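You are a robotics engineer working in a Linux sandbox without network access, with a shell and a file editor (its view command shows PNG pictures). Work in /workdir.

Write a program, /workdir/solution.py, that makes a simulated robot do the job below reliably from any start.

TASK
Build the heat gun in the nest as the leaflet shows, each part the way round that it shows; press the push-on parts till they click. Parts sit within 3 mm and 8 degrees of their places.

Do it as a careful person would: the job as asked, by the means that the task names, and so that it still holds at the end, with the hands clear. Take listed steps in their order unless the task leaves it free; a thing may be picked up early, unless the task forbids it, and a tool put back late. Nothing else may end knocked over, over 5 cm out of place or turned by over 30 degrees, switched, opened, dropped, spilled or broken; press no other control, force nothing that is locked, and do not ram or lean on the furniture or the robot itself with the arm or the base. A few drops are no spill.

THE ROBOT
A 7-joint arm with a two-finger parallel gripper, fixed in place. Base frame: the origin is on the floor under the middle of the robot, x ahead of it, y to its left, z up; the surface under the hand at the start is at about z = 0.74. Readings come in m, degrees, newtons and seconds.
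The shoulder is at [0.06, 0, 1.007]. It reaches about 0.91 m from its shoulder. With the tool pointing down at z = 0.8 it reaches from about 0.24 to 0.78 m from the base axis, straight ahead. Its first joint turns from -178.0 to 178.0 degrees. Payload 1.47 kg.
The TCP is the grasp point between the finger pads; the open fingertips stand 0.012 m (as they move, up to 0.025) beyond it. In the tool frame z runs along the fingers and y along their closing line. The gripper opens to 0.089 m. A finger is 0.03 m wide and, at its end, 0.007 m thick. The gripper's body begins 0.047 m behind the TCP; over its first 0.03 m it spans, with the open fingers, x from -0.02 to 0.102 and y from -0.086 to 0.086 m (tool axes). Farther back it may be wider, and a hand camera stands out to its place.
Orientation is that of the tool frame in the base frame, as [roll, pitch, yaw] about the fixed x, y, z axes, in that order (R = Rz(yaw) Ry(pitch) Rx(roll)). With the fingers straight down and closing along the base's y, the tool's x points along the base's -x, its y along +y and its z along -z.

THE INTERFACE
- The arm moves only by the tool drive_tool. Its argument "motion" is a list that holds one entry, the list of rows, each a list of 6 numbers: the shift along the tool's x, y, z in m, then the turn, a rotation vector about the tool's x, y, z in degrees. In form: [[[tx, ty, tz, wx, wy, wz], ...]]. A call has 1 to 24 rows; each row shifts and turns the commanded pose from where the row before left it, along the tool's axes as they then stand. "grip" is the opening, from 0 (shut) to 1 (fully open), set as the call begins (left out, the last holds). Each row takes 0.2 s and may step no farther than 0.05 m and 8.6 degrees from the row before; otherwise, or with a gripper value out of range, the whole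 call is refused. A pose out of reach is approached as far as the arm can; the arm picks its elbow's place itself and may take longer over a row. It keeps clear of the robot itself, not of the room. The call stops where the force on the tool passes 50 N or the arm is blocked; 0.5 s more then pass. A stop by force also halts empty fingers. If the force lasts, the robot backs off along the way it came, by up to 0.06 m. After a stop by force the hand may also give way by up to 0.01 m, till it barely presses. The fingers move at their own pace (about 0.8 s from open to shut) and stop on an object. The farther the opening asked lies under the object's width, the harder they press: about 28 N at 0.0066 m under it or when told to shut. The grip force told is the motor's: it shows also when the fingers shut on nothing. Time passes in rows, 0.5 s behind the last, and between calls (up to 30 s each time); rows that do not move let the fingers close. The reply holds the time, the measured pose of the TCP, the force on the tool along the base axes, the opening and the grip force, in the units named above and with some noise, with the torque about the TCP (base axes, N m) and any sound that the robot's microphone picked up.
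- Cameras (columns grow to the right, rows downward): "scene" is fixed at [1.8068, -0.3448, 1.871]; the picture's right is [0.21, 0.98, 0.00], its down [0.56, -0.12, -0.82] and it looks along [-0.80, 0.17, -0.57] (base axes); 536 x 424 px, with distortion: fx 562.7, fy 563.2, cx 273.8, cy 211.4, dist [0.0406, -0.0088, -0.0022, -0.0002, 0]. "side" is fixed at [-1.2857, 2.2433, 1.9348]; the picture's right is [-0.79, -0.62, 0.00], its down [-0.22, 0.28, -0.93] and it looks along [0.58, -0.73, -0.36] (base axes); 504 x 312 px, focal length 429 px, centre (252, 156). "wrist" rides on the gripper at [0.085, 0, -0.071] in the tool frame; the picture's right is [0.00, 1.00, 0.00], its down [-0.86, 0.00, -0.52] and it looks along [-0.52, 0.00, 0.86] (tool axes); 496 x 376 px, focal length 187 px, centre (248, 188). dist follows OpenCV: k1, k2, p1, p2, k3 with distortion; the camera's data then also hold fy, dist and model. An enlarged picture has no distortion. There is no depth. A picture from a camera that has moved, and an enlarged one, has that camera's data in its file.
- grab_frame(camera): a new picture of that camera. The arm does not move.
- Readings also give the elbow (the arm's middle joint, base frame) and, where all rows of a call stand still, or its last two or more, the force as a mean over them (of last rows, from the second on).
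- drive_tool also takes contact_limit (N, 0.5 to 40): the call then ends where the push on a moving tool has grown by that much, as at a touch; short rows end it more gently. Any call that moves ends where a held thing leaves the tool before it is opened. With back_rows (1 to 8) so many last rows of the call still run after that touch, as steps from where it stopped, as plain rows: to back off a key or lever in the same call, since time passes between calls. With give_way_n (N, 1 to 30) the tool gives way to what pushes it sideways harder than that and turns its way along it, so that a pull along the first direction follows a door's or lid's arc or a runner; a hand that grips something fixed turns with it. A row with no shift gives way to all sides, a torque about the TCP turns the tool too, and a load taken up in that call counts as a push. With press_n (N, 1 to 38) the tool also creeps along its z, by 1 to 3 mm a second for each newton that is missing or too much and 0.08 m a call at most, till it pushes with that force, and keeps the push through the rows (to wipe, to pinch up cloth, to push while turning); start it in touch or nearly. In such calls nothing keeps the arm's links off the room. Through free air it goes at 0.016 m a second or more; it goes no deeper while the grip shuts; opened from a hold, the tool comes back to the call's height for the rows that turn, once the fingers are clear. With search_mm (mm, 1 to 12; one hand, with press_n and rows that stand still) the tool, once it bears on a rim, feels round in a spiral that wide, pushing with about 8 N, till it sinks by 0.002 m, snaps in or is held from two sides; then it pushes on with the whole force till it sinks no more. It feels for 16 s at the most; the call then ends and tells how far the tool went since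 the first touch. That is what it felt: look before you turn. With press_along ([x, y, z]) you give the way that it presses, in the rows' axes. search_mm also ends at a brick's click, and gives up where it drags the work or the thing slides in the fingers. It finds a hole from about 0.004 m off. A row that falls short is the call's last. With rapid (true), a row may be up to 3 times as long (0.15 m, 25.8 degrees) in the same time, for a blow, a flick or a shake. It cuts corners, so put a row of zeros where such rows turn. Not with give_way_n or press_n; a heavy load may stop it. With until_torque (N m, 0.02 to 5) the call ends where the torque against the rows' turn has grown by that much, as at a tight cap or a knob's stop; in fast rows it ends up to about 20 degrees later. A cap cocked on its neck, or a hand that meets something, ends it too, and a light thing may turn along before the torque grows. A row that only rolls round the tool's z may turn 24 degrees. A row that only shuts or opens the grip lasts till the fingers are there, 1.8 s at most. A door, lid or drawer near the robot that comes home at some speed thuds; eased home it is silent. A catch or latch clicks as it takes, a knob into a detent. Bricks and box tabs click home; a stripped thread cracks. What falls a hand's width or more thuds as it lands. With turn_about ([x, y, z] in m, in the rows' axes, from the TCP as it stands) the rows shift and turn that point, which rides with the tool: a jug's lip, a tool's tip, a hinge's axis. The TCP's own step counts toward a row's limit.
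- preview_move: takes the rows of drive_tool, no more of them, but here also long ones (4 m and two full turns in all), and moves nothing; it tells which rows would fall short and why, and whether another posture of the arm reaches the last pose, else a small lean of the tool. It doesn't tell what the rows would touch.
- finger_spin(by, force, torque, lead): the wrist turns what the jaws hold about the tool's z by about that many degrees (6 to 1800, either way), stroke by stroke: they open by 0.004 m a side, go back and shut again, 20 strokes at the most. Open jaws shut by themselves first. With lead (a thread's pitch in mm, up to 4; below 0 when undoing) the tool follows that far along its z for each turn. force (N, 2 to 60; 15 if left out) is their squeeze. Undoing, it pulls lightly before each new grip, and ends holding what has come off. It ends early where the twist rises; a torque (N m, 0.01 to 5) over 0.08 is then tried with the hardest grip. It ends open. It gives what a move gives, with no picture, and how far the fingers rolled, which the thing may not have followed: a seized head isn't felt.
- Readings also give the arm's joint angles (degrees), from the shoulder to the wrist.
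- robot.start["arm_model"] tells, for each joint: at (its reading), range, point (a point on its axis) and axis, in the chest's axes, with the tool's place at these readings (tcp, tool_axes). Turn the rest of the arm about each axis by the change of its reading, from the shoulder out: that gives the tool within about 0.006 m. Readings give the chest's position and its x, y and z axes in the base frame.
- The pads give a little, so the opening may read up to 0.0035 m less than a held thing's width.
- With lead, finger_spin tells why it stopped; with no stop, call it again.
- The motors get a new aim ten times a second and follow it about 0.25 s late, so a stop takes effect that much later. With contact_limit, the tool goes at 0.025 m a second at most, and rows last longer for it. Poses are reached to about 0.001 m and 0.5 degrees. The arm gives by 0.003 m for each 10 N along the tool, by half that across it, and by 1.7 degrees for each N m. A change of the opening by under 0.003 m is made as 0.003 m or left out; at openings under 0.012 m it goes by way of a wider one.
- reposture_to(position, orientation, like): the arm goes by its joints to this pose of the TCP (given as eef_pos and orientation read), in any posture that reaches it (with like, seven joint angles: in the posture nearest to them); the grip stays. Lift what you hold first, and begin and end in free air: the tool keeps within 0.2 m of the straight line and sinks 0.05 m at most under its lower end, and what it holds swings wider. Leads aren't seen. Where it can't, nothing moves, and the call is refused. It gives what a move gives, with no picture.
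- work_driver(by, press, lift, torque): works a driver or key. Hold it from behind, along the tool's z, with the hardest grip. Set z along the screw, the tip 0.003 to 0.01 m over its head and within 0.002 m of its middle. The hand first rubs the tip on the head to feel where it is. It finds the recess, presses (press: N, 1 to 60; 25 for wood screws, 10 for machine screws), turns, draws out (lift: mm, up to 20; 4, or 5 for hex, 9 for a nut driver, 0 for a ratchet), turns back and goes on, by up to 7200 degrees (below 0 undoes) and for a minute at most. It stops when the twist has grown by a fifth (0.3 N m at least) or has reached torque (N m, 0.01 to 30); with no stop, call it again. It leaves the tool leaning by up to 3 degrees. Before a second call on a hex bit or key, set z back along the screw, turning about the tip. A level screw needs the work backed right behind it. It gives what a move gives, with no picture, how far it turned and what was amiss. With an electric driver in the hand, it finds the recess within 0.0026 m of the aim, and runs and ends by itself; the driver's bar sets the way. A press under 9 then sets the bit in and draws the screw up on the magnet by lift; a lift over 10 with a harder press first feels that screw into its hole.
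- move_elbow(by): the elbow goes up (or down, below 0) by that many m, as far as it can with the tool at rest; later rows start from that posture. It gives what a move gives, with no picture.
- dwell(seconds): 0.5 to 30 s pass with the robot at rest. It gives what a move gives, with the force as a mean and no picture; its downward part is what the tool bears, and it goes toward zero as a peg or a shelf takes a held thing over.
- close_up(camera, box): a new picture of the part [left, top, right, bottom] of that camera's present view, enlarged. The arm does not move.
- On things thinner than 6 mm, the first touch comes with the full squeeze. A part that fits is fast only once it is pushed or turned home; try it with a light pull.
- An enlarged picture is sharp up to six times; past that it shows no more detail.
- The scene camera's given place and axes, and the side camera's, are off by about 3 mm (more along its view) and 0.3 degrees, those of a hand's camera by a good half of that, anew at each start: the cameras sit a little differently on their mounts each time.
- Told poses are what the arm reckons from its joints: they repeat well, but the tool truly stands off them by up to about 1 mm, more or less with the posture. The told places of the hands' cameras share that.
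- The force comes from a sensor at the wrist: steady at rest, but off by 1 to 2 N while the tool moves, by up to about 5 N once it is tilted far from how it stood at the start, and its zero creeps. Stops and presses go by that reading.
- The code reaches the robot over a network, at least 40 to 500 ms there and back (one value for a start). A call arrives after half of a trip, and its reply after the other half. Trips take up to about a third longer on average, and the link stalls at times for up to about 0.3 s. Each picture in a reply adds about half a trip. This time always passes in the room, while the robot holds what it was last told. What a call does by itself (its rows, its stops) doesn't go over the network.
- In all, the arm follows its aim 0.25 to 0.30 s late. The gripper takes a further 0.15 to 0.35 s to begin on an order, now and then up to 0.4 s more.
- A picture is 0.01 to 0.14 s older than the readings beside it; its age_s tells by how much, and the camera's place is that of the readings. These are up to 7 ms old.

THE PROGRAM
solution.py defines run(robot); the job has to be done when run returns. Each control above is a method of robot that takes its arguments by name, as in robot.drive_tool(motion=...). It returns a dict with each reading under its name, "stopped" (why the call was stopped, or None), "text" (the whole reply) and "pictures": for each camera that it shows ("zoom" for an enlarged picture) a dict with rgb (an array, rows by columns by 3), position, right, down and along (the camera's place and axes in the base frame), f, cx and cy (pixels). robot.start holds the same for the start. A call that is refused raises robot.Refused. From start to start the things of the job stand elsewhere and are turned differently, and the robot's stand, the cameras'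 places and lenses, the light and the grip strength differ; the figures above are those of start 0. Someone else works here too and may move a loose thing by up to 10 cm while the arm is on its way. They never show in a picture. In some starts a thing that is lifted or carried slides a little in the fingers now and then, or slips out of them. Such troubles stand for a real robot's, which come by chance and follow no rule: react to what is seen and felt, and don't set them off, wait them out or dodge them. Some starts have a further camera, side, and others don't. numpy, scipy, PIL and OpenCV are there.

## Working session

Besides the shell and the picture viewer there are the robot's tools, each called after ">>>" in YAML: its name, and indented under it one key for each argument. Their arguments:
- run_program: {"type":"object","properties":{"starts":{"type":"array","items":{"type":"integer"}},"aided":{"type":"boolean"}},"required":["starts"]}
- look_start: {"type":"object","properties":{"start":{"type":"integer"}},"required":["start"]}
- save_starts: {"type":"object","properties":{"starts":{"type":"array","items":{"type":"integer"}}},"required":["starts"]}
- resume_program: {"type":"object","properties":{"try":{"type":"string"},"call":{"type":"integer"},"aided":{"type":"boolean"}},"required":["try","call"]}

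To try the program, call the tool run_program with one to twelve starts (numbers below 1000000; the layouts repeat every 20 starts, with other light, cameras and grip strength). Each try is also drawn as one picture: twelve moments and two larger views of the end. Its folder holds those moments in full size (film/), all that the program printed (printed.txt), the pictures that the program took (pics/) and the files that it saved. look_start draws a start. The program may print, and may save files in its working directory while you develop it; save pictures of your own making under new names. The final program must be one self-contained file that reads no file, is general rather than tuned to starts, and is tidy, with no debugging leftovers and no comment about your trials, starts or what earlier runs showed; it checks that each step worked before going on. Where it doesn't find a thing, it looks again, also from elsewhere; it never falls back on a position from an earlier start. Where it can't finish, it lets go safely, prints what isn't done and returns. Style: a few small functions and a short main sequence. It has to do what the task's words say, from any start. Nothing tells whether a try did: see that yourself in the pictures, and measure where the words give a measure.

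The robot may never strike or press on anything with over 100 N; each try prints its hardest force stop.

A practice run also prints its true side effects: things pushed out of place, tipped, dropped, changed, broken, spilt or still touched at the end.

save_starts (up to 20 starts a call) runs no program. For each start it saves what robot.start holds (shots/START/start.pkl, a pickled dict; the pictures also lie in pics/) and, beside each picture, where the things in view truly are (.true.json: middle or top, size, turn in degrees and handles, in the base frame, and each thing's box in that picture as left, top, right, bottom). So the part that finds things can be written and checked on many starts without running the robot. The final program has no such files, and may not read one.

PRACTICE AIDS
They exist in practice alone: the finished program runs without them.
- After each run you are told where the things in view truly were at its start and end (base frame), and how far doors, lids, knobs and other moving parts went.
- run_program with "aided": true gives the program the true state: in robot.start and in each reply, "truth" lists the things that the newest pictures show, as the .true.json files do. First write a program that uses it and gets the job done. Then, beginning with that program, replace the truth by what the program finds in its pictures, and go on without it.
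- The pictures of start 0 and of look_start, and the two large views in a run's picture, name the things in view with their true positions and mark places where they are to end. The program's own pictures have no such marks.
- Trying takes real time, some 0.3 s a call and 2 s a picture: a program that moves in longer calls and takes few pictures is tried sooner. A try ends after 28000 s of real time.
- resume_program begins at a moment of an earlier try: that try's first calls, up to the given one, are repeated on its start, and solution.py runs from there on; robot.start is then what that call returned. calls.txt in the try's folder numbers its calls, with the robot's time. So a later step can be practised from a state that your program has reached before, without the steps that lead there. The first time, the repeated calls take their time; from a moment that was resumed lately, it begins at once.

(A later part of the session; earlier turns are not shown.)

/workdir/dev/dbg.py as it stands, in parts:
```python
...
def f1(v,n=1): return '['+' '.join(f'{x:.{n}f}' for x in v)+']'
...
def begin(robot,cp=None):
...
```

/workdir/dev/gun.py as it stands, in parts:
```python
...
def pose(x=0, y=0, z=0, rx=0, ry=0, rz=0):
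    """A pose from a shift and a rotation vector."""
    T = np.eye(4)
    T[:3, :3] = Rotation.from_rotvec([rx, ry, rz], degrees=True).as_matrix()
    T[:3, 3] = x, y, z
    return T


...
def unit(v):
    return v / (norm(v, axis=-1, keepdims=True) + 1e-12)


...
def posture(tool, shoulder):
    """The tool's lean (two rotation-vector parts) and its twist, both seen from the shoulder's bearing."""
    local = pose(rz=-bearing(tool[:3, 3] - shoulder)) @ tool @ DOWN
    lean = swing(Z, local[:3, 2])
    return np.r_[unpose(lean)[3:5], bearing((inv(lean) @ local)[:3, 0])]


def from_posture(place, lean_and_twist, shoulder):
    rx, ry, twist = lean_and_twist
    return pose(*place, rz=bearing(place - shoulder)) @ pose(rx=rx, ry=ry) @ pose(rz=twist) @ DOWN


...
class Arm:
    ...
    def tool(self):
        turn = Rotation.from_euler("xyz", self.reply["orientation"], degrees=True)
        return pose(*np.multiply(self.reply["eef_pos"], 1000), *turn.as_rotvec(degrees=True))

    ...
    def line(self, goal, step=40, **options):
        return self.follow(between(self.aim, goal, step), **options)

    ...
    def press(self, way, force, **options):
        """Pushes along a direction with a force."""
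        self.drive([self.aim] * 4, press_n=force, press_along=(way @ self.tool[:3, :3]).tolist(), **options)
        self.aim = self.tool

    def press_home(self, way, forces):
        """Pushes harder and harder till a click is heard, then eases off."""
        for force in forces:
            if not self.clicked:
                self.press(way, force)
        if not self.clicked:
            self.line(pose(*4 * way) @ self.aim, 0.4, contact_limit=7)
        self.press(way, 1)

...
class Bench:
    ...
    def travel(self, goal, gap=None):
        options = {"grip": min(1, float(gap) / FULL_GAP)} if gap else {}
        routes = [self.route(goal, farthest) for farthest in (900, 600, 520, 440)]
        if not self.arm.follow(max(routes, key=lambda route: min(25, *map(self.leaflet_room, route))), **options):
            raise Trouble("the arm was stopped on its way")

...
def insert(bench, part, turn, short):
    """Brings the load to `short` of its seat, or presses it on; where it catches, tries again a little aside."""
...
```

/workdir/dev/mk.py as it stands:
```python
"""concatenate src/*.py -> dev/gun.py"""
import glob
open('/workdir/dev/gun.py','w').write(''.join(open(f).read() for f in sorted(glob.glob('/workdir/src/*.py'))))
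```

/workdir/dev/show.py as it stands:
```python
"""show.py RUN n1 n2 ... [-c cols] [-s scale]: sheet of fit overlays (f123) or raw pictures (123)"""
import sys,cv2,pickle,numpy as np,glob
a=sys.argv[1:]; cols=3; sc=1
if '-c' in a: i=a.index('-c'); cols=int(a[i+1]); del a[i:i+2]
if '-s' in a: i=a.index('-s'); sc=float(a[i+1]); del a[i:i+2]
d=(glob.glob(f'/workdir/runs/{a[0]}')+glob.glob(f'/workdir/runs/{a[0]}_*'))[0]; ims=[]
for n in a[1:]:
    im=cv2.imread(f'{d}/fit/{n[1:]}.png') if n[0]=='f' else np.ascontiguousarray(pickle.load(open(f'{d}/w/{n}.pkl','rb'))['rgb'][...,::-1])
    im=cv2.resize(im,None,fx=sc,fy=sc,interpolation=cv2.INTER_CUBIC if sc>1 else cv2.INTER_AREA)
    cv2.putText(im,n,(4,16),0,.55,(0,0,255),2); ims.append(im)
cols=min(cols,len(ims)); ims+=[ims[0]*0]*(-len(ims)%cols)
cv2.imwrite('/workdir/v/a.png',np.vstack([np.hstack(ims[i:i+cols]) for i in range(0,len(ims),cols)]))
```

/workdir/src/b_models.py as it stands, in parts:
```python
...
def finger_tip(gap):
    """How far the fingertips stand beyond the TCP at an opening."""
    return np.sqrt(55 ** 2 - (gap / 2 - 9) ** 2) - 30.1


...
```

View /workdir/v/a.png

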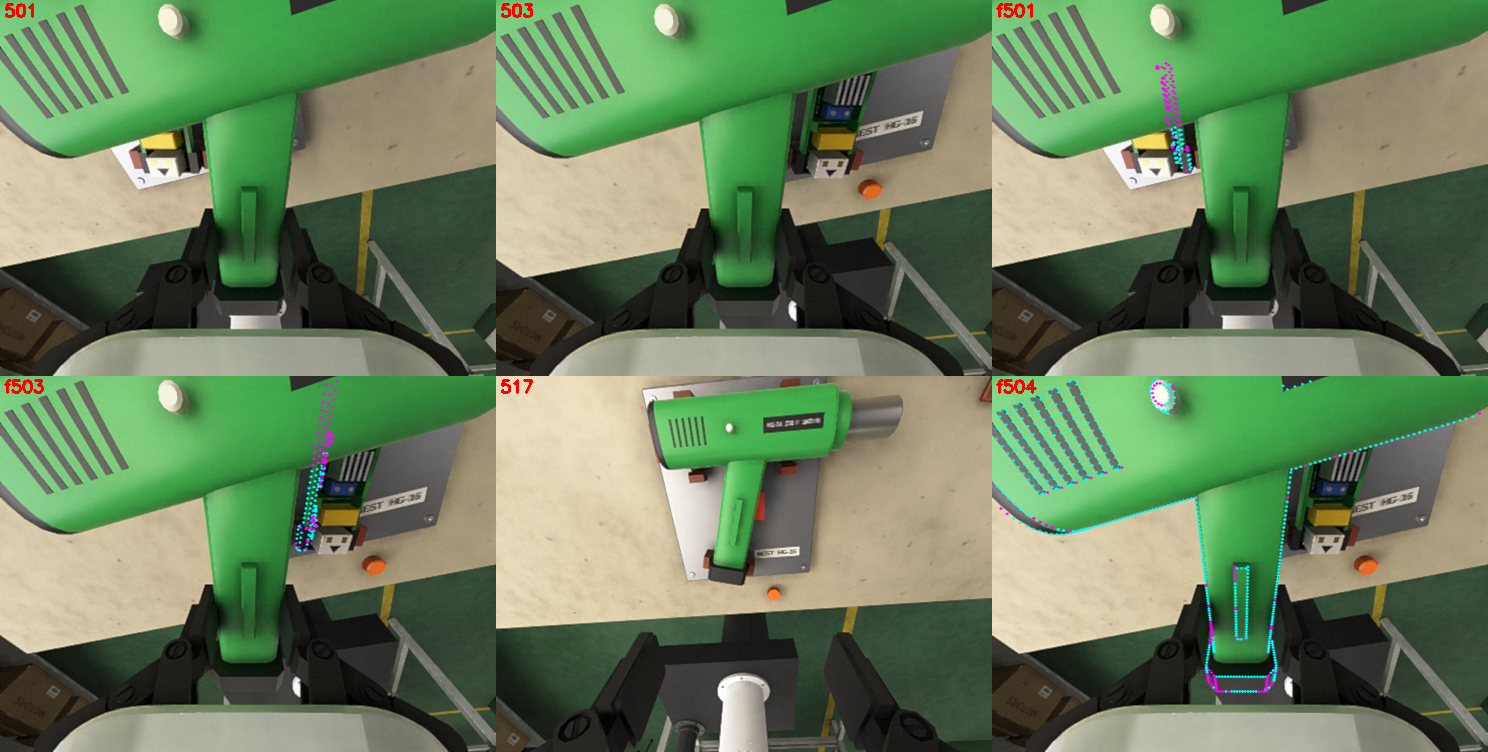

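```bash
cd /workdir; for r in 028_start0 031_start0 032_start1 032_start3 033_start4 033_start5; do for p in "upper half" knob "grip pad"; do echo "-- $r $p"; awk -v p="> insert $p" 'index($0,p){f=1;c++} f&&c==1{print} /check_seat/{f=0}' runs/$r/log.txt | grep -E "press_n|contact_limit|fit |lack|> press" | sed -e 's/the force on the tool changed by as much as was.*/TOUCH/; s/ J\[[^]]*\]//; s/contact_limit/cl/; s/stopped in row//; s/ t[0-9]* [0-9]*r \[[^]]*\]//' | awk '/lack/{if(l)printf "%s %s %s %s\n",$1,$2,$3,$4; l=0; next} {l=/cl/; print}' | cut -c1-150 | head -14; done; done 2>/dev/null
```

```text
-- 028_start0 upper half
-- 028_start0 knob
-- 028_start0 grip pad
-- 031_start0 upper half
-- 031_start0 knob
-- 031_start0 grip pad
-- 032_start1 upper half
   #662 {'cl': 5} -> [412.6 181.0 821.6] F[-1.9 -0.1 1.1] M[-0.05 -0.18 -0.04] g42.2/28  12: TOUCH
lack(gun) [-0.31 -0.77 -3.63]
   #663 {'press_n': 10} -> [413.1 181.3 820.9] F[-5.3 -1.8 10.6] M[-0.21 -0.23 -0.13] g42.2/27 
   #664 {'press_n': 20} -> [413.3 181.3 820.8] F[-7.6 -4.8 19.9] M[-0.27 -0.10 -0.10] g42.2/28 
   #665 {'press_n': 30} -> [413.4 181.3 820.7] F[-11.1 -7.3 29.2] M[-0.28 0.03 -0.06] g42.2/28 
   #666 {'press_n': 38} -> [414.3 180.7 816.6] F[-10.4 -8.9 33.4] M[-0.37 0.10 0.06] g42.2/28 
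   #667 {'cl': 7} -> [414.7 180.6 812.3] F[-9.8 -9.1 33.6] M[-0.45 -0.14 0.03] g42.2/28 
lack(gun) [-0.15 -0.62 0.26]
   #668 {'press_n': 1} -> [412.3 180.7 813.0] F[0.1 -1.4 0.4] M[-0.17 -0.38 -0.13] g42.2/28 
    fit upper half [669] [-1.69 0.07 -1.63 -0.38 0.96 0.21] score 0.44 [0.44]
  > press_down upper half
   #672 {'cl': 5} -> [516.2 155.4 848.3] F[-1.5 0.0 0.9] M[-0.01 -0.18 0.01] g0.0/22  11: TOUCH
lack(gun) [0.34 0.12 -5.94]
   #673 {'press_n': 20} -> [518.1 155.8 848.0] F[-8.2 -3.7 21.7] M[-0.15 0.14 0.08] g0.0/22 
-- 032_start1 knob
   #749 {'cl': 5} -> [516.0 174.6 851.1] F[-1.0 0.0 2.7] M[-0.02 -0.23 0.01] g21.8/28 
lack(gun) [-0.17 0.15 -1.32]
   #750 {'press_n': 10} -> [516.5 174.7 850.8] F[-4.7 -1.8 11.1] M[-0.05 -0.18 0.01] g21.8/28 
   #751 {'press_n': 20} -> [517.9 174.6 849.9] F[-6.3 -3.3 19.4] M[-0.05 -0.07 -0.01] g21.8/28 heard: snap
   #752 {'press_n': 1} -> [516.4 174.4 849.7] F[-0.6 0.0 0.3] M[-0.05 -0.35 0.01] g21.8/28 
-- 032_start1 grip pad
   #776 {'cl': 5} -> [429.8 175.3 841.3] F[-2.6 -0.2 3.9] M[0.01 -0.27 -0.01] g22.8/28 
lack(gun) [0.18 -1.01 -1.39]
   #777 {'press_n': 10} -> [429.9 175.4 841.1] F[-4.2 -0.2 9.8] M[-0.05 -0.24 0.00] g22.8/28 
   #778 {'press_n': 20} -> [430.7 175.8 840.7] F[-7.6 -2.2 19.9] M[-0.28 -0.33 -0.02] g22.8/28 
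   #779 {'press_n': 30} -> [430.3 175.8 839.0] F[-12.2 -4.3 28.6] M[-0.22 -0.13 -0.05] g23.1/27 heard: snap
   #780 {'press_n': 1} -> [429.9 175.1 839.4] F[0.1 1.1 0.3] M[-0.08 -0.46 0.10] g22.8/28 
-- 032_start3 upper half
   #554 {'cl': 5} -> [516.6 101.3 818.4] F[-0.9 0.1 -0.2] M[0.05 -0.12 0.02] g58.0/28  12: TOUCH
lack(gun) [0.75 -1.06 -3.73]
   #555 {'press_n': 10} -> [516.2 100.9 816.3] F[-3.1 -0.6 9.5] M[0.42 -0.07 0.02] g58.0/28 
   #556 {'press_n': 20} -> [517.0 101.1 816.0] F[-7.1 -1.3 19.7] M[0.21 0.06 0.02] g58.0/28 
   #557 {'press_n': 30} -> [518.6 101.5 815.5] F[-8.5 -1.4 28.3] M[-0.06 0.27 0.01] g58.0/28 
   #558 {'press_n': 38} -> [518.7 101.6 813.0] F[-11.8 -2.5 36.4] M[0.03 0.65 0.04] g58.0/28 
   #559 {'cl': 7} -> [516.7 101.5 807.9] F[-0.2 0.4 -1.3] M[0.21 -0.28 0.01] g58.0/28 heard: snap |  9: TOUCH
lack(gun) [0.04 1.74 1.11]
   #560 {'press_n': 1} -> [516.1 101.4 807.8] F[0.6 1.3 2.0] M[0.25 -0.41 0.02] g58.0/28 
-- 032_start3 knob
   #632 {'cl': 5} -> [515.5 74.1 852.0] F[-0.8 -0.2 0.2] M[0.02 -0.09 0.01] g22.1/28  8: TOUCH
lack(gun) [-0.07 -0.44 -2.62]
   #633 {'press_n': 10} -> [516.4 74.4 851.9] F[-3.3 -0.1 10.4] M[0.02 0.00 0.01] g22.1/28 
   #634 {'press_n': 20} -> [518.4 74.4 851.7] F[-4.9 -1.2 20.0] M[-0.04 0.07 0.00] g22.1/28 
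   #635 {'press_n': 30} -> [520.2 74.8 848.4] F[-6.6 -1.6 30.0] M[0.04 0.22 0.05] g22.1/28 
   #636 {'press_n': 38} -> [521.3 74.8 848.5] F[-7.5 -2.0 38.1] M[0.04 0.37 0.07] g22.1/27 
   #637 {'cl': 7} -> [521.4 74.4 848.8] F[-5.0 -1.2 4.2] M[0.02 0.03 0.01] g22.1/28  11: TOUCH
lack(gun) [-0.42 -0.02 -4.30]
   #638 {'press_n': 1} -> [521.3 74.4 849.0] F[-3.3 -1.2 0.1] M[0.02 -0.03 0.01] g22.1/28 
    fit knob [639] [-1.19 0.02 -2.54 -0.10 -1.95 0.00] score 0.69 [0.73]
  > press_down knob
   #642 {'cl': 5} -> [516.2 74.7 862.8] F[-1.1 0.1 -0.2] M[-0.03 -0.12 0.02] g0.0/22  13: TOUCH
lack(gun) [0.55 -1.44 -4.31]
   #643 {'press_n': 20} -> [517.9 74.7 862.6] F[-7.2 -1.3 20.1] M[-0.02 0.13 0.00] g0.0/22 
-- 032_start3 grip pad
   #668 {'cl': 5} -> [428.1 76.4 845.0] F[-0.7 -0.2 -1.1] M[0.02 -0.10 0.01] g22.8/28 
lack(gun) [0.19 0.01 -0.14]
   #669 {'press_n': 10} -> [429.1 76.5 841.0] F[-5.8 -1.1 12.5] M[-0.03 0.08 0.00] g22.8/28 
   #670 {'press_n': 20} -> [429.6 76.7 840.8] F[-8.0 -1.1 20.4] M[0.00 0.14 0.00] g22.8/28 
   #671 {'press_n': 30} -> [429.5 76.6 839.6] F[-13.0 -4.2 30.3] M[-0.05 0.31 0.04] g22.8/28 heard: snap
   #672 {'press_n': 1} -> [428.7 76.7 839.8] F[0.7 -1.1 -0.5] M[0.05 -0.05 0.00] g22.8/28 
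-- 033_start4 upper half
   #497 {'cl': 5} -> [515.5 153.1 818.1] F[-0.5 -0.2 0.7] M[-0.02 -0.03 0.05] g58.0/27  12: TOUCH
lack(gun) [0.01 0.05 -3.21]
   #498 {'press_n': 10} -> [516.0 153.4 817.8] F[-3.9 -1.3 9.9] M[-0.07 0.08 0.10] g58.0/28 
   #499 {'press_n': 20} -> [516.2 153.4 817.3] F[-6.2 -1.7 19.7] M[-0.33 0.27 0.07] g58.0/28 
   #500 {'press_n': 30} -> [517.6 153.8 817.0] F[-9.6 -4.0 29.6] M[-0.16 0.32 0.15] g58.0/28 
   #501 {'press_n': 38} -> [518.0 154.3 813.4] F[-13.0 -4.5 37.5] M[-0.16 0.45 0.14] g58.0/28 heard: snap
   #502 {'press_n': 1} -> [515.4 153.0 813.2] F[1.0 0.9 -0.1] M[-0.17 -0.01 0.05] g58.0/28 
-- 033_start4 knob
   #592 {'cl': 5} -> [517.5 125.5 856.0] F[-0.2 0.3 -0.3] M[-0.04 0.02 -0.01] g21.6/28  5: TOUCH
lack(gun) [0.06 0.05 -7.19]
   #593 {'press_n': 10} -> [518.4 125.6 856.2] F[-3.6 -0.1 10.1] M[-0.07 0.15 0.00] g21.6/28 
   #594 {'press_n': 20} -> [520.5 126.7 852.5] F[-3.4 0.2 16.9] M[-0.09 0.26 -0.02] g21.6/28 
   #595 {'press_n': 30} -> [522.8 126.6 848.5] F[-5.0 -1.1 27.4] M[-0.09 0.09 0.00] g21.6/28 
   #596 {'press_n': 38} -> [523.1 126.6 848.3] F[-11.4 -3.1 39.9] M[-0.06 0.29 0.04] g21.6/28 
   #597 {'cl': 7} -> [523.0 126.4 848.5] F[-3.9 -0.7 3.8] M[-0.05 0.11 -0.02] g21.6/28  11: TOUCH
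lack(gun) [-0.17 0.16 -4.20]
   #598 {'press_n': 1} -> [523.0 126.5 848.7] F[-2.9 -0.8 0.5] M[-0.07 0.04 -0.02] g21.6/27 
    fit knob [599] [-1.10 0.08 -3.76 -0.11 -23.26 0.00] score 0.73 [0.76]
  > press_down knob
   #602 {'cl': 5} -> [517.8 125.7 863.5] F[-0.1 0.4 0.3] M[-0.07 0.01 -0.01] g0.0/21  13: TOUCH
lack(gun) [0.42 -1.08 -5.22]
   #603 {'press_n': 20} -> [518.1 126.0 863.0] F[-7.9 -1.1 21.0] M[-0.12 0.29 -0.02] g0.0/22 
-- 033_start4 grip pad
   #629 {'cl': 5} -> [428.6 127.6 842.1] F[-0.4 0.2 1.5] M[-0.04 -0.02 -0.02] g22.8/28  3: TOUCH
lack(gun) [0.11 0.05 -6.67]
    fit grip pad [631] [0.04 0.02 -0.05 0.03 0.23 0.03] score 0.64 [0.66]
   #634 {'cl': 5} -> [427.5 127.4 842.1] F[-0.3 0.2 1.9] M[-0.04 -0.01 -0.01] g22.8/28  3: TOUCH
lack(gun) [-0.28 0.44 -6.71]
    fit grip pad [636] [0.06 0.01 -0.01 0.04 -0.11 -0.00] score 0.63 [0.66]
   #642 {'cl': 5} -> [429.5 127.5 842.0] F[-0.5 0.3 1.9] M[-0.07 -0.01 -0.01] g22.8/28  3: TOUCH
lack(gun) [0.20 -0.15 -6.63]
    fit grip pad [644] [0.04 -0.01 0.00 0.05 -0.15 -0.01] score 0.64 [0.67]
   #647 {'cl': 5} -> [428.4 128.1 842.0] F[-0.5 -0.2 1.5] M[-0.04 -0.03 -0.02] g22.8/28  4: TOUCH
lack(gun) [-0.09 0.19 -6.62]
    fit grip pad [649] [-0.03 0.01 -0.07 0.02 0.19 0.02] score 0.63 [0.66]
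   #651 {'cl': 5} -> [428.4 127.2 842.2] F[-0.1 0.4 1.4] M[-0.05 0.01 -0.01] g22.8/28  3: TOUCH
lack(gun) [0.29 0.06 -6.89]
-- 033_start5 upper half
   #469 {'cl': 5} -> [307.6 421.7 820.3] F[1.1 -0.3 3.5] M[-0.03 -0.09 -0.04] g42.1/28 
lack(gun) [0.11 -0.51 -2.43]
   #470 {'press_n': 10} -> [308.1 421.8 819.5] F[-1.5 -2.8 9.4] M[-0.04 -0.17 -0.09] g42.1/27 
   #471 {'press_n': 20} -> [308.5 422.7 819.6] F[-3.3 -6.1 20.3] M[-0.21 -0.07 -0.12] g42.1/28 
   #472 {'press_n': 30} -> [308.7 422.8 819.5] F[-4.6 -8.6 29.2] M[-0.36 0.04 -0.10] g42.1/28 
   #473 {'press_n': 38} -> [309.9 423.2 814.5] F[-3.8 -10.0 33.4] M[-0.37 0.04 -0.08] g42.1/28 
   #474 {'cl': 7} -> [310.8 423.8 810.1] F[-2.2 -9.8 33.1] M[-0.33 -0.07 -0.07] g42.1/28 
lack(gun) [-0.29 -1.18 0.40]
   #475 {'press_n': 1} -> [307.5 421.2 810.5] F[1.9 -0.6 1.9] M[0.15 -0.29 -0.10] g42.1/28 
    fit upper half [476] [-3.54 0.49 -2.22 -1.55 0.53 0.07] score 0.40 [0.40]
  > press_down upper half
   #479 {'cl': 5} -> [397.6 475.1 848.9] F[0.0 -0.4 0.9] M[-0.01 0.04 -0.03] g0.0/22  12: TOUCH
lack(gun) [-0.05 -0.29 -5.03]
   #480 {'press_n': 20} -> [398.6 476.9 848.6] F[-2.9 -4.8 19.0] M[-0.23 0.20 -0.01] g0.0/22 
-- 033_start5 knob
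   #581 {'cl': 5} -> [381.5 488.9 851.5] F[-0.1 -0.8 3.6] M[-0.01 0.02 -0.03] g21.6/28 
lack(gun) [0.26 -0.30 -2.68]
   #582 {'press_n': 10} -> [381.8 489.0 851.3] F[-1.4 -2.4 9.5] M[-0.03 0.03 -0.03] g21.6/28 
   #583 {'press_n': 20} -> [382.7 489.8 850.0] F[-2.4 -4.1 19.0] M[-0.10 0.13 -0.05] g21.6/28 heard: snap
   #584 {'press_n': 1} -> [381.2 488.0 849.9] F[0.5 0.5 0.9] M[-0.02 -0.06 -0.02] g21.6/28 
-- 033_start5 grip pad
   #609 {'cl': 5} -> [315.5 425.2 842.0] F[0.8 3.1 0.3] M[0.04 0.04 -0.03] g22.9/28  3: TOUCH
lack(gun) [0.77 -0.07 -5.92]
    fit grip pad [611] [0.05 -0.03 -0.04 0.00 0.29 -0.05] score 0.62 [0.65]
   #617 {'cl': 5} -> [315.7 425.2 842.3] F[1.1 3.3 0.3] M[0.04 0.02 -0.01] g22.9/28  3: TOUCH
lack(gun) [0.47 -1.09 -6.25]
    fit grip pad [619] [0.04 -0.02 -0.04 -0.02 -0.01 -0.02] score 0.62 [0.65]
   #625 {'cl': 5} -> [315.9 425.4 842.3] F[0.9 3.4 0.7] M[0.07 0.02 -0.03] g22.9/28  4: TOUCH
lack(gun) [0.64 0.42 -6.29]
    fit grip pad [627] [0.04 -0.01 -0.04 0.00 0.04 -0.01] score 0.61 [0.65]
   #633 {'cl': 5} -> [316.0 425.1 842.1] F[0.9 3.4 0.6] M[0.06 0.03 -0.04] g22.9/28  4: TOUCH
lack(gun) [-0.26 -0.29 -6.13]
    fit grip pad [635] [0.06 0.00 0.01 -0.01 -0.19 0.02] score 0.63 [0.66]
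   #638 {'cl': 5} -> [316.1 425.6 842.0] F[0.9 1.7 1.1] M[-0.02 0.04 -0.03] g22.9/28  4: TOUCH
lack(gun) [1.25 -1.02 -6.03]
```

```bash
cd /workdir; cat dev/tr.py | head -30; cd dev; python - <<'E'
import tr,numpy as np
T=tr.T if hasattr(tr,'T') else None
print([k for k in dir(tr) if not k.startswith('_')])
E
```

```text
import json,glob,collections
T=collections.defaultdict(dict)
for i in range(20):
    for f in glob.glob(f'/workdir/shots/{i}/pics/*.true.json'):
        for t in json.load(open(f))['things']: T[t['name']][i]=t
if __name__=='__main__':
  for n,d in T.items():
    print(n,{tuple(t['size']) for t in d.values()}, {k for t in d.values() for k in t}-{'name','centre','size','yaw','tilt','foot_top_z','box'})
    print('  '+' | '.join(f"{i}:{t['centre'][0]:.2f},{t['centre'][1]:.2f},{t['centre'][2]:.3f} y{t['yaw']:.0f} t{t['tilt']}" for i,t in d.items()))
['T', 'collections', 'f', 'glob', 'i', 'json', 't']
```

```bash
cd /workdir/dev; python - <<'E'
import tr,numpy as np
for s in (15,0):
    print(s,[(n[:9],[round(x,2) for x in d[s]['centre'][:2]]) for n,d in tr.T.items() if s in d])
E
```

```text
15 [('lower hou', [0.37, -0.13]), ('air grill', [0.56, -0.33]), ('vane ring', [0.56, -0.38]), ('heater ca', [0.62, -0.3]), ('fan motor', [0.34, -0.27]), ('ceramic c', [0.6, 0.23]), ('trigger s', [0.33, 0.31]), ('speed boa', [0.47, 0.61]), ('block cap', [0.27, 0.41]), ('mains inl', [0.38, 0.39]), ('trigger', [0.42, 0.52]), ('fan wheel', [0.61, 0.08]), ('upper hou', [0.59, 0.42]), ('heat shie', [0.54, -0.27]), ('spot nozz', [0.65, -0.14]), ('grip pad', [0.43, -0.37])]
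0 [('lower hou', [0.52, -0.11]), ('air grill', [0.54, -0.39]), ('vane ring', [0.54, -0.43]), ('heater ca', [0.6, -0.36]), ('fan motor', [0.32, -0.28]), ('ceramic c', [0.48, 0.23]), ('trigger s', [0.37, 0.49]), ('speed boa', [0.3, 0.22]), ('block cap', [0.28, 0.43]), ('mains inl', [0.44, 0.2]), ('trigger', [0.28, 0.05]), ('fan wheel', [0.32, -0.19]), ('upper hou', [0.54, 0.39]), ('heat shie', [0.54, -0.32]), ('spot nozz', [0.45, -0.52]), ('grip pad', [0.4, -0.37])]
```

```bash
cd /workdir; cp solution.py dev/wrapper.py; cat > solution.py <<'E'
import sys; sys.path.insert(0,'/workdir/dev')
from dbg import *
def run(robot):
    b=begin(robot); a=b.arm
    for xy,tw in ((560,-60),0),((270,262),0),((560,-60),90):
        top=np.r_[xy,740.]; tool=from_posture(top+finger_tip(0)*Z,(0,0,tw),a.shoulder); out=unit((top-a.shoulder)*[1,1,0])
        b.travel(pose(z=15)@tool,.1)
        for k,opt in (0,{}),(.3,{}),(.6,{}),(0,dict(give_way_n=1)):
            a.line(pose(z=-3)@tool,1.5,contact_limit=5); p0=a.tool[:3,3]; s=''
            for f in 10,20,38:
                a.press(unit(-Z-k*out),f,**opt); F=a.force; d=a.tool[:3,3]-p0
                s+=f' | F r{F@out:.1f} t{F@np.cross(Z,out):.1f} z{F[2]:.1f} d r{d@out:.1f} z{d[2]:.1f} lean{f1(posture(a.tool,a.shoulder)[:2])}'
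            a.press(unit(-Z-k*out),1); print(xy,tw,k,opt,s)
            a.line(pose(z=10)@tool,3)
E
```

```text
(no output)
```

>>> run_program:
  starts: [15]

```text
start 15: the program ran to its end; ended at 145 s after 78 calls; force stops 0; side effects: none; picture: runs/034_start15/film.png
truly, at the start (base frame, m): lower housing half middle [0.37, -0.13, 0.758], turned -93.0 degrees; air grille middle [0.555, -0.334, 0.774], turned 12.0 degrees; vane ring middle [0.563, -0.377, 0.774], turned 9.0 degrees; heater cartridge middle [0.616, -0.305, 0.772], turned 5.0 degrees; fan motor middle [0.343, -0.266, 0.767], turned -7.0 degrees; ceramic cutout middle [0.599, 0.228, 0.754], turned 179.0 degrees; trigger switch middle [0.33, 0.31, 0.754], turned -125.0 degrees; speed board middle [0.475, 0.606, 0.754], turned 124.0 degrees; block capacitor middle [0.27, 0.413, 0.754], turned -151.0 degrees; mains inlet middle [0.377, 0.391, 0.755], turned 164.0 degrees; trigger middle [0.421, 0.518, 0.751], turned -115.0 degrees; fan wheel middle [0.611, 0.082, 0.748], turned 76.0 degrees; upper housing half middle [0.595, 0.421, 0.759], turned 86.0 degrees; heat shield middle [0.542, -0.268, 0.778], turned -79.0 degrees; spot nozzle middle [0.651, -0.136, 0.755], turned 109.0 degrees; grip pad middle [0.435, -0.367, 0.745], turned -111.0 degrees
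truly, at the end (base frame, m): lower housing half middle [0.37, -0.13, 0.758], turned -93.0 degrees; air grille middle [0.555, -0.334, 0.774], turned 12.0 degrees; fan motor middle [0.343, -0.266, 0.767], turned -7.0 degrees; ceramic cutout middle [0.599, 0.228, 0.754], turned 179.0 degrees; trigger switch middle [0.33, 0.31, 0.754], turned -125.0 degrees; speed board middle [0.475, 0.606, 0.754], turned 124.0 degrees; block capacitor middle [0.27, 0.413, 0.754], turned -151.0 degrees; mains inlet middle [0.377, 0.391, 0.755], turned 164.0 degrees; trigger middle [0.421, 0.518, 0.751], turned -115.0 degrees; fan wheel middle [0.611, 0.082, 0.748], turned 76.0 degrees; upper housing half middle [0.595, 0.421, 0.759], turned 86.0 degrees; heat shield middle [0.542, -0.268, 0.778], turned -79.0 degrees; spot nozzle middle [0.651, -0.136, 0.755], turned 109.0 degrees; grip pad middle [0.435, -0.367, 0.745], turned -111.0 degrees; heat knob middle [0.343, -0.327, 0.747], turned -42.0 degrees; parts rest middle [0.579, -0.314, 0.751], turned -79.0 degrees
(560, -60) 0 0 {}  | F r-4.0 t0.4 z9.6 d r0.1 z0.0 lean[-0.0 0.0] | F r-9.3 t1.1 z20.9 d r0.1 z-0.1 lean[0.1 0.0] | F r-17.8 t2.2 z38.6 d r0.1 z-0.1 lean[0.3 0.0]
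(560, -60) 0 0.3 {}  | F r-2.8 t-0.2 z12.1 d r0.1 z0.0 lean[-0.0 -0.1] | F r-3.8 t0.1 z22.9 d r0.0 z-0.1 lean[0.1 -0.1] | F r-6.8 t1.5 z41.8 d r0.0 z-0.1 lean[0.2 -0.2]
(560, -60) 0 0.6 {}  | F r1.9 t0.9 z11.9 d r-0.2 z0.1 lean[0.1 -0.5] | F r3.5 t0.4 z21.5 d r-0.3 z0.1 lean[0.1 -0.9] | F r6.8 t0.9 z40.3 d r-0.4 z0.2 lean[0.2 -1.6]
(560, -60) 0 0 {'give_way_n': 1}  | F r0.7 t-0.1 z6.6 d r0.1 z0.0 lean[-0.0 0.0] | F r1.4 t0.6 z16.7 d r0.0 z-0.1 lean[-0.0 -0.1] | F r0.6 t0.2 z33.9 d r0.0 z-0.1 lean[0.2 -0.1]
(270, 262) 0 0 {}  | F r-3.2 t-0.3 z9.9 d r0.0 z-0.1 lean[-0.0 0.0] | F r-7.1 t-0.3 z19.1 d r0.1 z-0.1 lean[-0.0 0.0] | F r-13.4 t0.2 z34.9 d r0.1 z-0.1 lean[-0.0 0.0]
(270, 262) 0 0.3 {}  | F r-3.2 t-1.4 z12.0 d r0.1 z-0.1 lean[-0.1 -0.0] | F r-5.3 t-0.9 z22.4 d r0.1 z-0.1 lean[0.0 -0.1] | F r-9.8 t-0.9 z42.0 d r0.1 z-0.1 lean[0.0 -0.1]
(270, 262) 0 0.6 {}  | F r0.8 t-0.9 z11.6 d r-0.1 z-0.1 lean[0.2 -0.1] | F r-0.8 t-1.5 z24.0 d r-0.1 z-0.1 lean[0.2 -0.1] | F r-0.7 t-1.0 z45.4 d r-0.2 z-0.1 lean[0.2 -0.3]
(270, 262) 0 0 {'give_way_n': 1}  | F r1.5 t-0.2 z5.6 d r0.2 z0.0 lean[-0.1 0.3] | F r0.8 t-0.1 z15.4 d r0.1 z-0.1 lean[-0.1 -0.0] | F r0.6 t1.8 z31.8 d r0.1 z-0.1 lean[0.0 -0.1]
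(560, -60) 90 0 {}  | F r-3.9 t-0.6 z9.3 d r0.4 z-0.1 lean[0.0 0.2] | F r-9.1 t-0.2 z20.1 d r0.4 z-0.1 lean[0.0 0.2] | F r-17.2 t0.9 z37.7 d r0.4 z-0.1 lean[0.0 0.2]
(560, -60) 90 0.3 {}  | F r-2.0 t1.1 z11.8 d r-0.2 z0.0 lean[0.0 -0.7] | F r-5.8 t0.9 z23.8 d r-0.2 z-0.1 lean[0.0 -0.8] | F r-9.6 t3.1 z44.3 d r-0.4 z-0.1 lean[0.1 -1.1]
(560, -60) 90 0.6 {}  | F r2.2 t-0.5 z11.3 d r0.1 z-0.1 lean[0.0 -0.4] | F r1.8 t0.2 z21.3 d r-0.1 z-0.1 lean[0.0 -0.8] | F r3.2 t0.6 z42.3 d r-0.7 z-0.1 lean[0.0 -2.0]
(560, -60) 90 0 {'give_way_n': 1}  | F r-0.4 t0.2 z9.2 d r-0.1 z-0.1 lean[-0.0 -0.3] | F r0.6 t0.5 z16.8 d r0.0 z-0.1 lean[-0.1 -0.3] | F r0.4 t0.0 z33.1 d r-0.1 z-0.1 lean[0.0 -0.5]
```

```bash
cd /workdir; cp dev/wrapper.py solution.py; grep -H "left the tool" runs/*/log.txt runs/*/printed.txt 2>/dev/null | cut -c1-200; grep -Hc "> take" runs/*/log.txt; sed -n '/fit_part heater/,$p' runs/033_start7/log.txt | head -8 | cut -c1-200; cat dev/t11.py
```

```text
runs/023_start15/log.txt:   #374 t781 24r [-175.7 136.8 -106.5]  -> [299.7 336.7 888.9] F[-0.1 -0.2 0.4] M[0.02 0.01 0.01] J[-44 -6 -25 49] g0.0/23 heard: thud | stopped in row 9: the held thing left 
runs/033_start6/log.txt:   #513 t1079 10r [-0.0 0.5 4.0] {'contact_limit': 7} -> [467.3 -23.3 813.8] F[0.0 -0.4 1.6] M[-0.15 -0.12 -0.05] J[-1 13 -1 33] g43.2/28 stopped in row 10: the held thing left
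runs/012_start15/printed.txt:   #95 t215 18r [-72.6 -246.1 -106.6]  -> [387.4 -114.5 889.4] F[-0.4 0.0 0.7] M[0.01 -0.06 -0.01] g17.1/2 joints allow a turn about the tool's z of: [170.0, -230.0] | sto
runs/013_start15/printed.txt:#101 t220 4r [-0.4 0.3 -10.5]  -> [385.6 -117.8 800.4] F[0.0 0.0 0.3] M[0.01 -0.01 -0.01] g30.0/1 stopped in row 4: the held thing left the tool; the commanded pose is now
runs/015_start15/printed.txt:   #93 t209 18r [-71.5 -245.2 -109.1]  -> [385.9 -119.2 888.1] F[-0.2 -0.2 0.3] M[0.04 0.00 -0.01] g30.5/1 stopped in row 4: the held thing left the tool; the commanded po
runs/015_start15/printed.txt:   #106 t234 18r [-68.7 -242.1 -107.4]  -> [386.8 137.2 887.7] F[0.2 -0.2 0.6] M[0.04 0.02 -0.01] g31.1/0 stopped in row 18: the held thing left the tool; the commanded po
runs/018_start15/log.txt:2
runs/019_start15/log.txt:1
runs/020_start15/log.txt:0
runs/021_start15/log.txt:0
runs/022_start15/log.txt:0
runs/023_start15/log.txt:10
runs/024_start15/log.txt:0
runs/025_start15/log.txt:4
runs/026_start15/log.txt:7
runs/027_start0/log.txt:0
runs/027_start2/log.txt:0
runs/028_start0/log.txt:9
runs/028_start2/log.txt:21
runs/029_start0/log.txt:0
runs/031_start0/log.txt:0
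runs/032_start1/log.txt:20
runs/032_start3/log.txt:19
runs/033_start4/log.txt:26
runs/033_start5/log.txt:21
runs/033_start6/log.txt:15
runs/033_start7/log.txt:1
runs/034_start15/log.txt:0
> fit_part heater
 > build_in heater
  > plan_seating heater
   plan heater NONE 0.9s
  > plan_turning heater
   plan heater NONE 0.5s
   plan heater NONE 0.5s
   !! plan_turning the heater can't be taken up
from gv import *
import sys
parts=gun_parts(); leaf,nest,rack=fixtures(); SH=np.array([60,0,1007.])
print(len(hand(20)),len(BODY))
nest.pose=pose(515.05,194.45,793,rz=-90.07)@pose(-4.04); rack.pose=pose(577.6,-314.2,740,rz=-79.3); leaf.pose=pose(725,86,740,rz=-3)
s=15
for p in parts:
    if p.name in RACK_PLACES: p.pose=rack.pose@RACK_PLACES[p.name]; continue
    t=tr.T[NAMES.get(p.name,p.name)].get(s,dict(centre=(.343,-.327),yaw=0)); r=p.rests[0]; c=apply(r,(p.shape.corners.min(0)+p.shape.corners.max(0))/2)
    p.pose=pose(t['centre'][0]*1000,t['centre'][1]*1000,740,rz=t['yaw'])@pose(*-c[:2])@r
for p in parts:
    if p.name=='fan wheel': p.pose=pose(400,-100,740,rz=-80)@p.rests[1]
    t=time.time(); others=[(q.shape,q.pose) for q in parts+[leaf,nest,rack] if q is not p]
    around=Relief(p.centre,740,others); there=Relief(apply(nest.pose@p.seat,p.shape.centre),740,others); t1=time.time()-t
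    way=nest.pose[:3,:3]@(-Z if p.push is None else p.push)
    path=[-way*p.depth/2,-way*(p.depth+3)] if abs(way[2])<.5 else []
    m=plan_move(p,[nest.pose@p.seat@a for a in p.alike],around,there,SH,path,0 if p.push is not None else 6)
    if m:
        U=inv(nest.pose)@m.goal@m.grasp; tip=apply(U,[0,0,finger_tip(m.width)])
        print(f'{p.name:11s} {t1:.1f} {time.time()-t:.1f}s merit {m.merit:.1f} w{m.width} spread {m.spread} short {m.short:.1f} tip',tip,'H',apply(inv(HANDLE),tip)[:2],'z',U[:3,2],'x',U[:3,0],'pick',posture(m.source@m.grasp,SH).round(),there.overlap(m.goal@m.grasp,hand(m.width+4)))
    else: print(p.name,'NONE',time.time()-t)
    p.pose=nest.pose@p.seat
```

```bash
cd /workdir; ls sv; cd dev; python - <<'E'
import tr,numpy as np
for n,d in tr.T.items():
    r=[np.hypot(t['centre'][0]-.06,t['centre'][1]) for t in d.values()]
    print(n,len(d),f'r {min(r):.2f} {max(r):.2f}', [(s,round(np.hypot(t['centre'][0]-.06,t['centre'][1]),2)) for s,t in d.items() if np.hypot(t['centre'][0]-.06,t['centre'][1])>.72])
E
grep -h calibrated ../runs/03[1-3]*/log.txt | cut -c1-120; cat t19.py
```

```text
0
13
19
2
5
6
lower housing half 20 r 0.29 0.57 []
air grille 19 r 0.50 0.75 [(7, np.float64(0.75))]
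vane ring 19 r 0.52 0.77 [(7, np.float64(0.77))]
heater cartridge 20 r 0.56 0.79 [(2, np.float64(0.74)), (6, np.float64(0.74)), (7, np.float64(0.79)), (10, np.float64(0.74)), (13, np.float64(0.75)), (14, np.float64(0.75))]
fan motor 20 r 0.24 0.81 [(19, np.float64(0.81))]
ceramic cutout 20 r 0.28 0.59 []
trigger switch 20 r 0.30 0.66 []
speed board 20 r 0.27 0.73 [(15, np.float64(0.73))]
block capacitor 20 r 0.24 0.75 [(11, np.float64(0.75))]
mains inlet 20 r 0.34 0.72 []
trigger 20 r 0.22 0.69 []
fan wheel 20 r 0.32 0.82 [(5, np.float64(0.79)), (6, np.float64(0.82)), (10, np.float64(0.79)), (12, np.float64(0.76))]
upper housing half 20 r 0.59 0.81 [(1, np.float64(0.77)), (2, np.float64(0.74)), (10, np.float64(0.74)), (11, np.float64(0.76)), (12, np.float64(0.74)), (13, np.float64(0.76)), (19, np.float64(0.81))]
heat shield 20 r 0.48 0.71 []
spot nozzle 20 r 0.49 0.81 [(5, np.float64(0.81)), (6, np.float64(0.73))]
grip pad 20 r 0.32 0.76 [(9, np.float64(0.76))]
heat knob 1 r 0.54 0.54 []
calibrated nest [515.21 249.24 793.72 0.07 0.00 -90.13] mount [0.76 0.73 2.81 -0.06 -0.11 0.08] [0.73 0.72 0.72 0.75 0.7
calibrated nest [514.83 148.76 793.70 -0.11 -0.04 -90.01] mount [-1.68 0.93 1.91 -0.05 -0.19 -0.22] [0.72 0.72 0.73 0.73
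calibrated nest [515.08 200.37 794.14 0.06 -0.08 -89.70] mount [0.77 -0.26 -1.99 -0.07 0.10 -0.25] [0.69 0.65 0.72 0.73 
calibrated nest [328.58 540.96 794.55 0.02 0.05 -44.90] mount [0.59 -0.26 4.25 0.02 0.34 -0.01] [0.70 0.67 0.69 0.70 0.7
calibrated nest [565.08 49.24 794.01 -0.06 0.02 -89.94] mount [-0.74 -1.29 -1.53 0.03 0.09 -0.06] [0.71 0.69 0.73 0.72 0
calibrated nest [564.54 49.23 793.89 -0.14 -0.05 -89.93] mount [-0.42 0.04 -3.09 0.11 0.01 -0.03] [0.71 0.72 0.69 0.72 0
from gv import *
import re,sys
for run in sys.argv[1:]:
    L=open(f'/workdir/runs/{run}/log.txt').read()
    for m in re.finditer(r'fit (lower half|upper half) \[(\d+), (\d+)\].*?score (\S+)',L):
        n=int(m[3]); k=min(x for x in (int(f.split('/')[-1][:-4]) for f in glob.glob(f'/workdir/runs/{run}/w/*.pkl')) if x>n)
        d=pickle.load(open(f'/workdir/runs/{run}/w/{k}.pkl','rb')); d0=pickle.load(open(f'/workdir/runs/{run}/w/{n}.pkl','rb')); P=d['poses']
        u=unpose(inv(P['nest'])@P['lower half'])
        if norm(u[:3])<30: print(n,d0['load'],m[1][:5],u.round(1),'cam',(inv(P['nest'])@d0['camera'])[:3,2].round(1),end=' | ' )
    print()
```

```bash
cd /workdir; python dev/ins.py 033_start5 032_start1 032_start3 | grep -o "^[a-z ]*:\|H\[[^]]*\]" | tr '\n' ' '; echo; tac runs/033_start5/log.txt | awk '{print} /> true_up/{exit}' | tac | cut -c1-220 | head -70
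```

```text
lower half: H[0.2 0.3 0.3 0.1 0.0 0.2] heater: vane ring: motor: fan wheel: fan wheel: H[2.8 1.6 0.3 0.1 0.0 -0.5] H[0.0 -0.8 0.2 0.2 0.0 0.1] air grille: trigger: switch: board: cutout: inlet: capacitor: H[0.7 -0.3 0.3 0.1 0.0 0.2]    che:    che:    che:    che:    che:    che:    che:    che:    che:    che:    che: upper half: H[-0.2 0.3 0.5 -0.3 -0.1 0.2] H[-0.0 -0.7 0.1 -0.4 -0.1 0.4] heat shield: nozzle: nozzle: knob: grip pad: grip pad: grip pad: H[2.4 -0.2 0.9 0.1 0.2 -0.9] H[1.8 0.1 0.7 -0.1 0.2 -0.6] H[2.0 -0.0 1.2 0.2 0.6 -0.1] H[1.8 -0.8 -1.7 -0.6 -0.3 0.2]    che:    che:    che:    che: lower half: heater: vane ring: vane ring: motor: fan wheel: fan wheel: air grille: trigger: trigger: switch: board: cutout: inlet: capacitor:    che:    che:    che:    che:    che:    che:    che:    che:    che:    che:    che: upper half: heat shield: nozzle: knob: grip pad:    che:    che:    che:    che: lower half: heater: vane ring: vane ring: motor: fan wheel: fan wheel: air grille: trigger: switch: board: cutout: inlet: capacitor:    che:    che:    che:    che:    che:    che:    che:    che:    che:    che:    che: upper half: heat shield: nozzle: knob: grip pad:    che:    che:    che:    che: 
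  > true_up upper half
   > sight upper half
    #744 t1471 21r [39.4 72.9 12.6] {'grip': 0.811} -> [411.5 458.0 860.6] F[0.2 -0.2 0.7] M[0.03 0.02 -0.03] J[3 -2 -82 55] g72.0/0 
       lack(gun) [0.74 0.23 0.27] [-0.10 0.05 -0.05]
    #746 t1473 7r [74.7 0.1 6.7]  -> [358.8 510.8 855.3] F[0.7 0.1 1.3] M[-0.01 0.07 -0.03] J[4 -2 -74 56] g72.0/0 
    fit upper half [745, 747] [-0.15 -0.87 0.60 0.05 0.19 -0.99] score 0.68 [0.70 0.64]
   housing at [2.4 -0.2 0.9 0.1 0.2 -0.9]
   #748 t1478 12r [-2.8 -0.6 44.8] {'contact_limit': 6} -> [359.0 508.3 809.9] F[0.5 0.0 0.6] M[0.00 0.07 -0.02] J[4 -2 -73 49] g72.0/0 
      lack(gun) [0.87 0.61 -0.17] [0.00 0.30 0.39]
   #749 t1480 1r [-0.0 0.0 0.0] {'grip': 0.619} -> [359.6 508.8 810.6] F[1.9 1.6 1.7] M[0.29 0.06 0.04] J[4 -2 -74 49] g58.0/16 
   #750 t1482 3r [1.9 1.0 1.1] {'contact_limit': 8} -> [359.4 509.8 810.4] F[-0.2 -2.6 5.8] M[0.25 0.15 -0.06] J[4 -2 -74 49] g58.0/17 
      lack(gun) [-0.62 0.10 -1.44] [0.25 -0.20 -0.35]
   #751 t1484 1r [-0.0 0.0 0.0] {'grip': 0.743} -> [359.3 509.7 810.4] F[0.3 -0.1 0.5] M[0.01 0.03 -0.02] J[4 -2 -74 49] g66.3/0 
   housing at [0.0 0.0 0.0 -0.0 -0.0 0.0]
   > sight upper half
    #752 t1486 8r [-74.6 0.5 -58.8] {'grip': 0.811} -> [412.2 457.3 867.1] F[0.1 -0.2 0.4] M[0.02 0.01 -0.02] J[4 -2 -82 55] g72.3/0 
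       lack(gun) [-0.08 -0.10 0.82] [0.05 -0.20 0.15]
    #754 t1488 7r [75.0 0.1 14.0]  -> [358.5 510.6 853.3] F[0.4 -0.2 0.7] M[0.03 0.05 -0.03] J[6 -4 -73 56] g72.3/0 
    fit upper half [753, 755] [-0.41 0.03 0.59 -0.11 0.15 -0.23] score 0.68 [0.69 0.65]
   housing at [1.8 0.1 0.7 -0.1 0.2 -0.6]
   #756 t1493 12r [-2.1 -0.0 44.1] {'contact_limit': 6} -> [360.3 508.7 808.6] F[0.4 -0.1 0.7] M[0.01 0.06 -0.03] J[4 -2 -74 49] g72.3/0 
      lack(gun) [-0.31 0.11 0.99] [-0.04 0.05 0.13]
   #757 t1496 1r [-0.0 0.0 0.0] {'grip': 0.619} -> [360.1 508.7 808.8] F[-0.8 -1.4 1.3] M[-0.03 -0.20 -0.15] J[4 -2 -74 49] g58.0/17 
   #758 t1497 2r [1.9 0.3 0.1] {'contact_limit': 8} -> [358.8 510.1 808.7] F[-0.1 -1.3 1.3] M[-0.03 -0.11 -0.13] J[4 -3 -74 49] g58.0/17 
      lack(gun) [-0.07 0.49 0.26] [-0.15 0.00 0.05]
   #759 t1498 1r [-0.0 0.0 -0.0] {'grip': 0.743} -> [358.9 510.6 808.7] F[0.5 -0.1 0.2] M[0.01 0.06 -0.02] J[4 -3 -74 49] g66.3/0 
   housing at [0.0 0.0 0.0 -0.0 -0.0 0.0]
   > sight upper half
    #760 t1500 8r [-75.0 0.0 -59.2] {'grip': 0.811} -> [411.8 457.3 868.0] F[0.4 -0.2 0.5] M[0.01 0.05 -0.02] J[4 -2 -81 55] g72.3/0 
       lack(gun) [0.12 0.23 -0.08] [-0.05 0.00 -0.05]
    #762 t1503 7r [74.9 0.0 14.1]  -> [359.0 510.8 853.9] F[0.4 -0.2 0.6] M[0.01 0.04 -0.02] J[6 -3 -73 55] g72.3/0 
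    fit upper half [761, 763] [0.22 0.43 0.20 0.21 0.63 0.21] score 0.56 [0.57 0.52]
   housing at [2.0 -0.0 1.2 0.2 0.6 -0.1]
   #764 t1508 12r [-2.6 -0.3 44.2] {'contact_limit': 6} -> [360.9 508.6 809.4] F[0.5 -0.3 0.3] M[0.04 0.06 -0.03] J[4 -2 -74 48] g72.3/0 
      lack(gun) [-0.46 -0.24 0.33] [0.15 0.13 0.09]
   #765 t1510 1r [0.0 0.0 0.0] {'grip': 0.619} -> [360.7 508.6 809.6] F[0.6 -0.1 0.3] M[0.04 0.02 -0.04] J[4 -2 -74 48] g58.0/16 
   #766 t1511 3r [2.4 0.1 0.7] {'contact_limit': 8} -> [360.7 509.0 809.6] F[2.0 -3.7 2.2] M[0.24 0.15 0.09] J[4 -2 -74 49] g58.0/17 
      lack(gun) [-2.06 -0.17 -0.65] [0.05 -0.30 0.05]
   #767 t1513 1r [-0.0 0.0 0.0] {'grip': 0.743} -> [360.6 509.0 809.6] F[0.5 -0.2 0.3] M[0.03 0.06 -0.02] J[4 -2 -74 49] g66.3/0 
   housing at [0.0 0.0 0.0 -0.0 -0.0 0.0]
   > sight upper half
    #768 t1515 7r [-72.5 0.1 -58.7] {'grip': 0.811} -> [410.4 459.2 867.3] F[0.4 -0.3 0.1] M[0.04 0.05 -0.03] J[3 -2 -81 56] g72.3/0 
       lack(gun) [2.32 0.01 0.62] [-0.35 0.30 -0.05]
    #770 t1518 6r [72.5 -0.2 13.2]  -> [358.7 510.6 854.1] F[0.3 -0.2 0.2] M[0.03 0.04 -0.02] J[6 -3 -73 55] g72.3/0 
    fit upper half [769, 771] [-0.11 0.37 -0.92 -0.57 -0.31 0.52] score 0.62 [0.60 0.63]
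   housing at [1.8 -0.8 -1.7 -0.6 -0.3 0.2]
== checkpoint upper half 2 call 771
> fit_part heat shield
 > check_seat heat shield
  > sight heat shield
   #772 t1522 11r [-227.3 5.3 -19.9] {'grip': 1} -> [503.7 336.9 873.8] F[0.5 -0.2 0.4] M[0.02 0.07 -0.02] J[-3 1 -84 54] g88.9/0 
      lack(gun) [-0.03 0.06 0.10] [0.30 0.00 -0.02]
   #774 t1525 7r [75.0 0.0 -0.0]  -> [465.8 401.9 873.7] F[0.3 -0.2 0.3] M[0.01 0.03 -0.01] J[-0 0 -75 55] g88.9/0 
      lack(gun) [0.32 0.45 0.20] [0.20 0.00 -0.02]
   fit heat shield [773, 775] [-0.16 0.57 -0.02 -0.27 -0.15 0.32] score 0.70 [0.73 0.70]
== checkpoint heat shield 2 call 775
> fit_part nozzle
 > check_seat nozzle
  > sight nozzle
   #776 t1528 8r [-120.9 9.8 -0.0] {'grip': 1} -> [531.7 300.1 873.2] F[0.5 -0.3 0.2] M[0.04 0.05 -0.01] J[-6 3 -85 54] g88.9/0 
      lack(gun) [0.18 0.02 0.70] [-0.10 -0.20 -0.08]
   #778 t1531 7r [75.0 -0.1 -0.1]  -> [500.1 367.9 874.2] F[0.3 -0.2 0.4] M[0.01 0.04 -0.02] J[-3 2 -76 56] g88.9/0 
      lack(gun) [-0.05 -0.03 -0.30] [-0.10 -0.20 -0.08]
   fit nozzle [777, 779] [-0.35 0.97 0.65 -0.03 -0.59 0.07] score 0.60 [0.54 0.67]
== checkpoint nozzle 2 call 779
> fit_part knob
 > check_seat knob
  > sight knob
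   #780 t1534 7r [85.6 -27.1 0.3] {'grip': 1} -> [433.3 427.6 873.3] F[0.5 -0.2 0.3] M[0.01 0.06 -0.02] J[2 -1 -82 55] g88.9/0 
      lack(gun) [-0.23 0.30 0.60] [-0.10 -0.00 -0.14]
```

```bash
cd /workdir; python dev/show.py 033_start5 f753 f755 f769 f771 -c 2 -s 1.9
```

```text
(no output)
```

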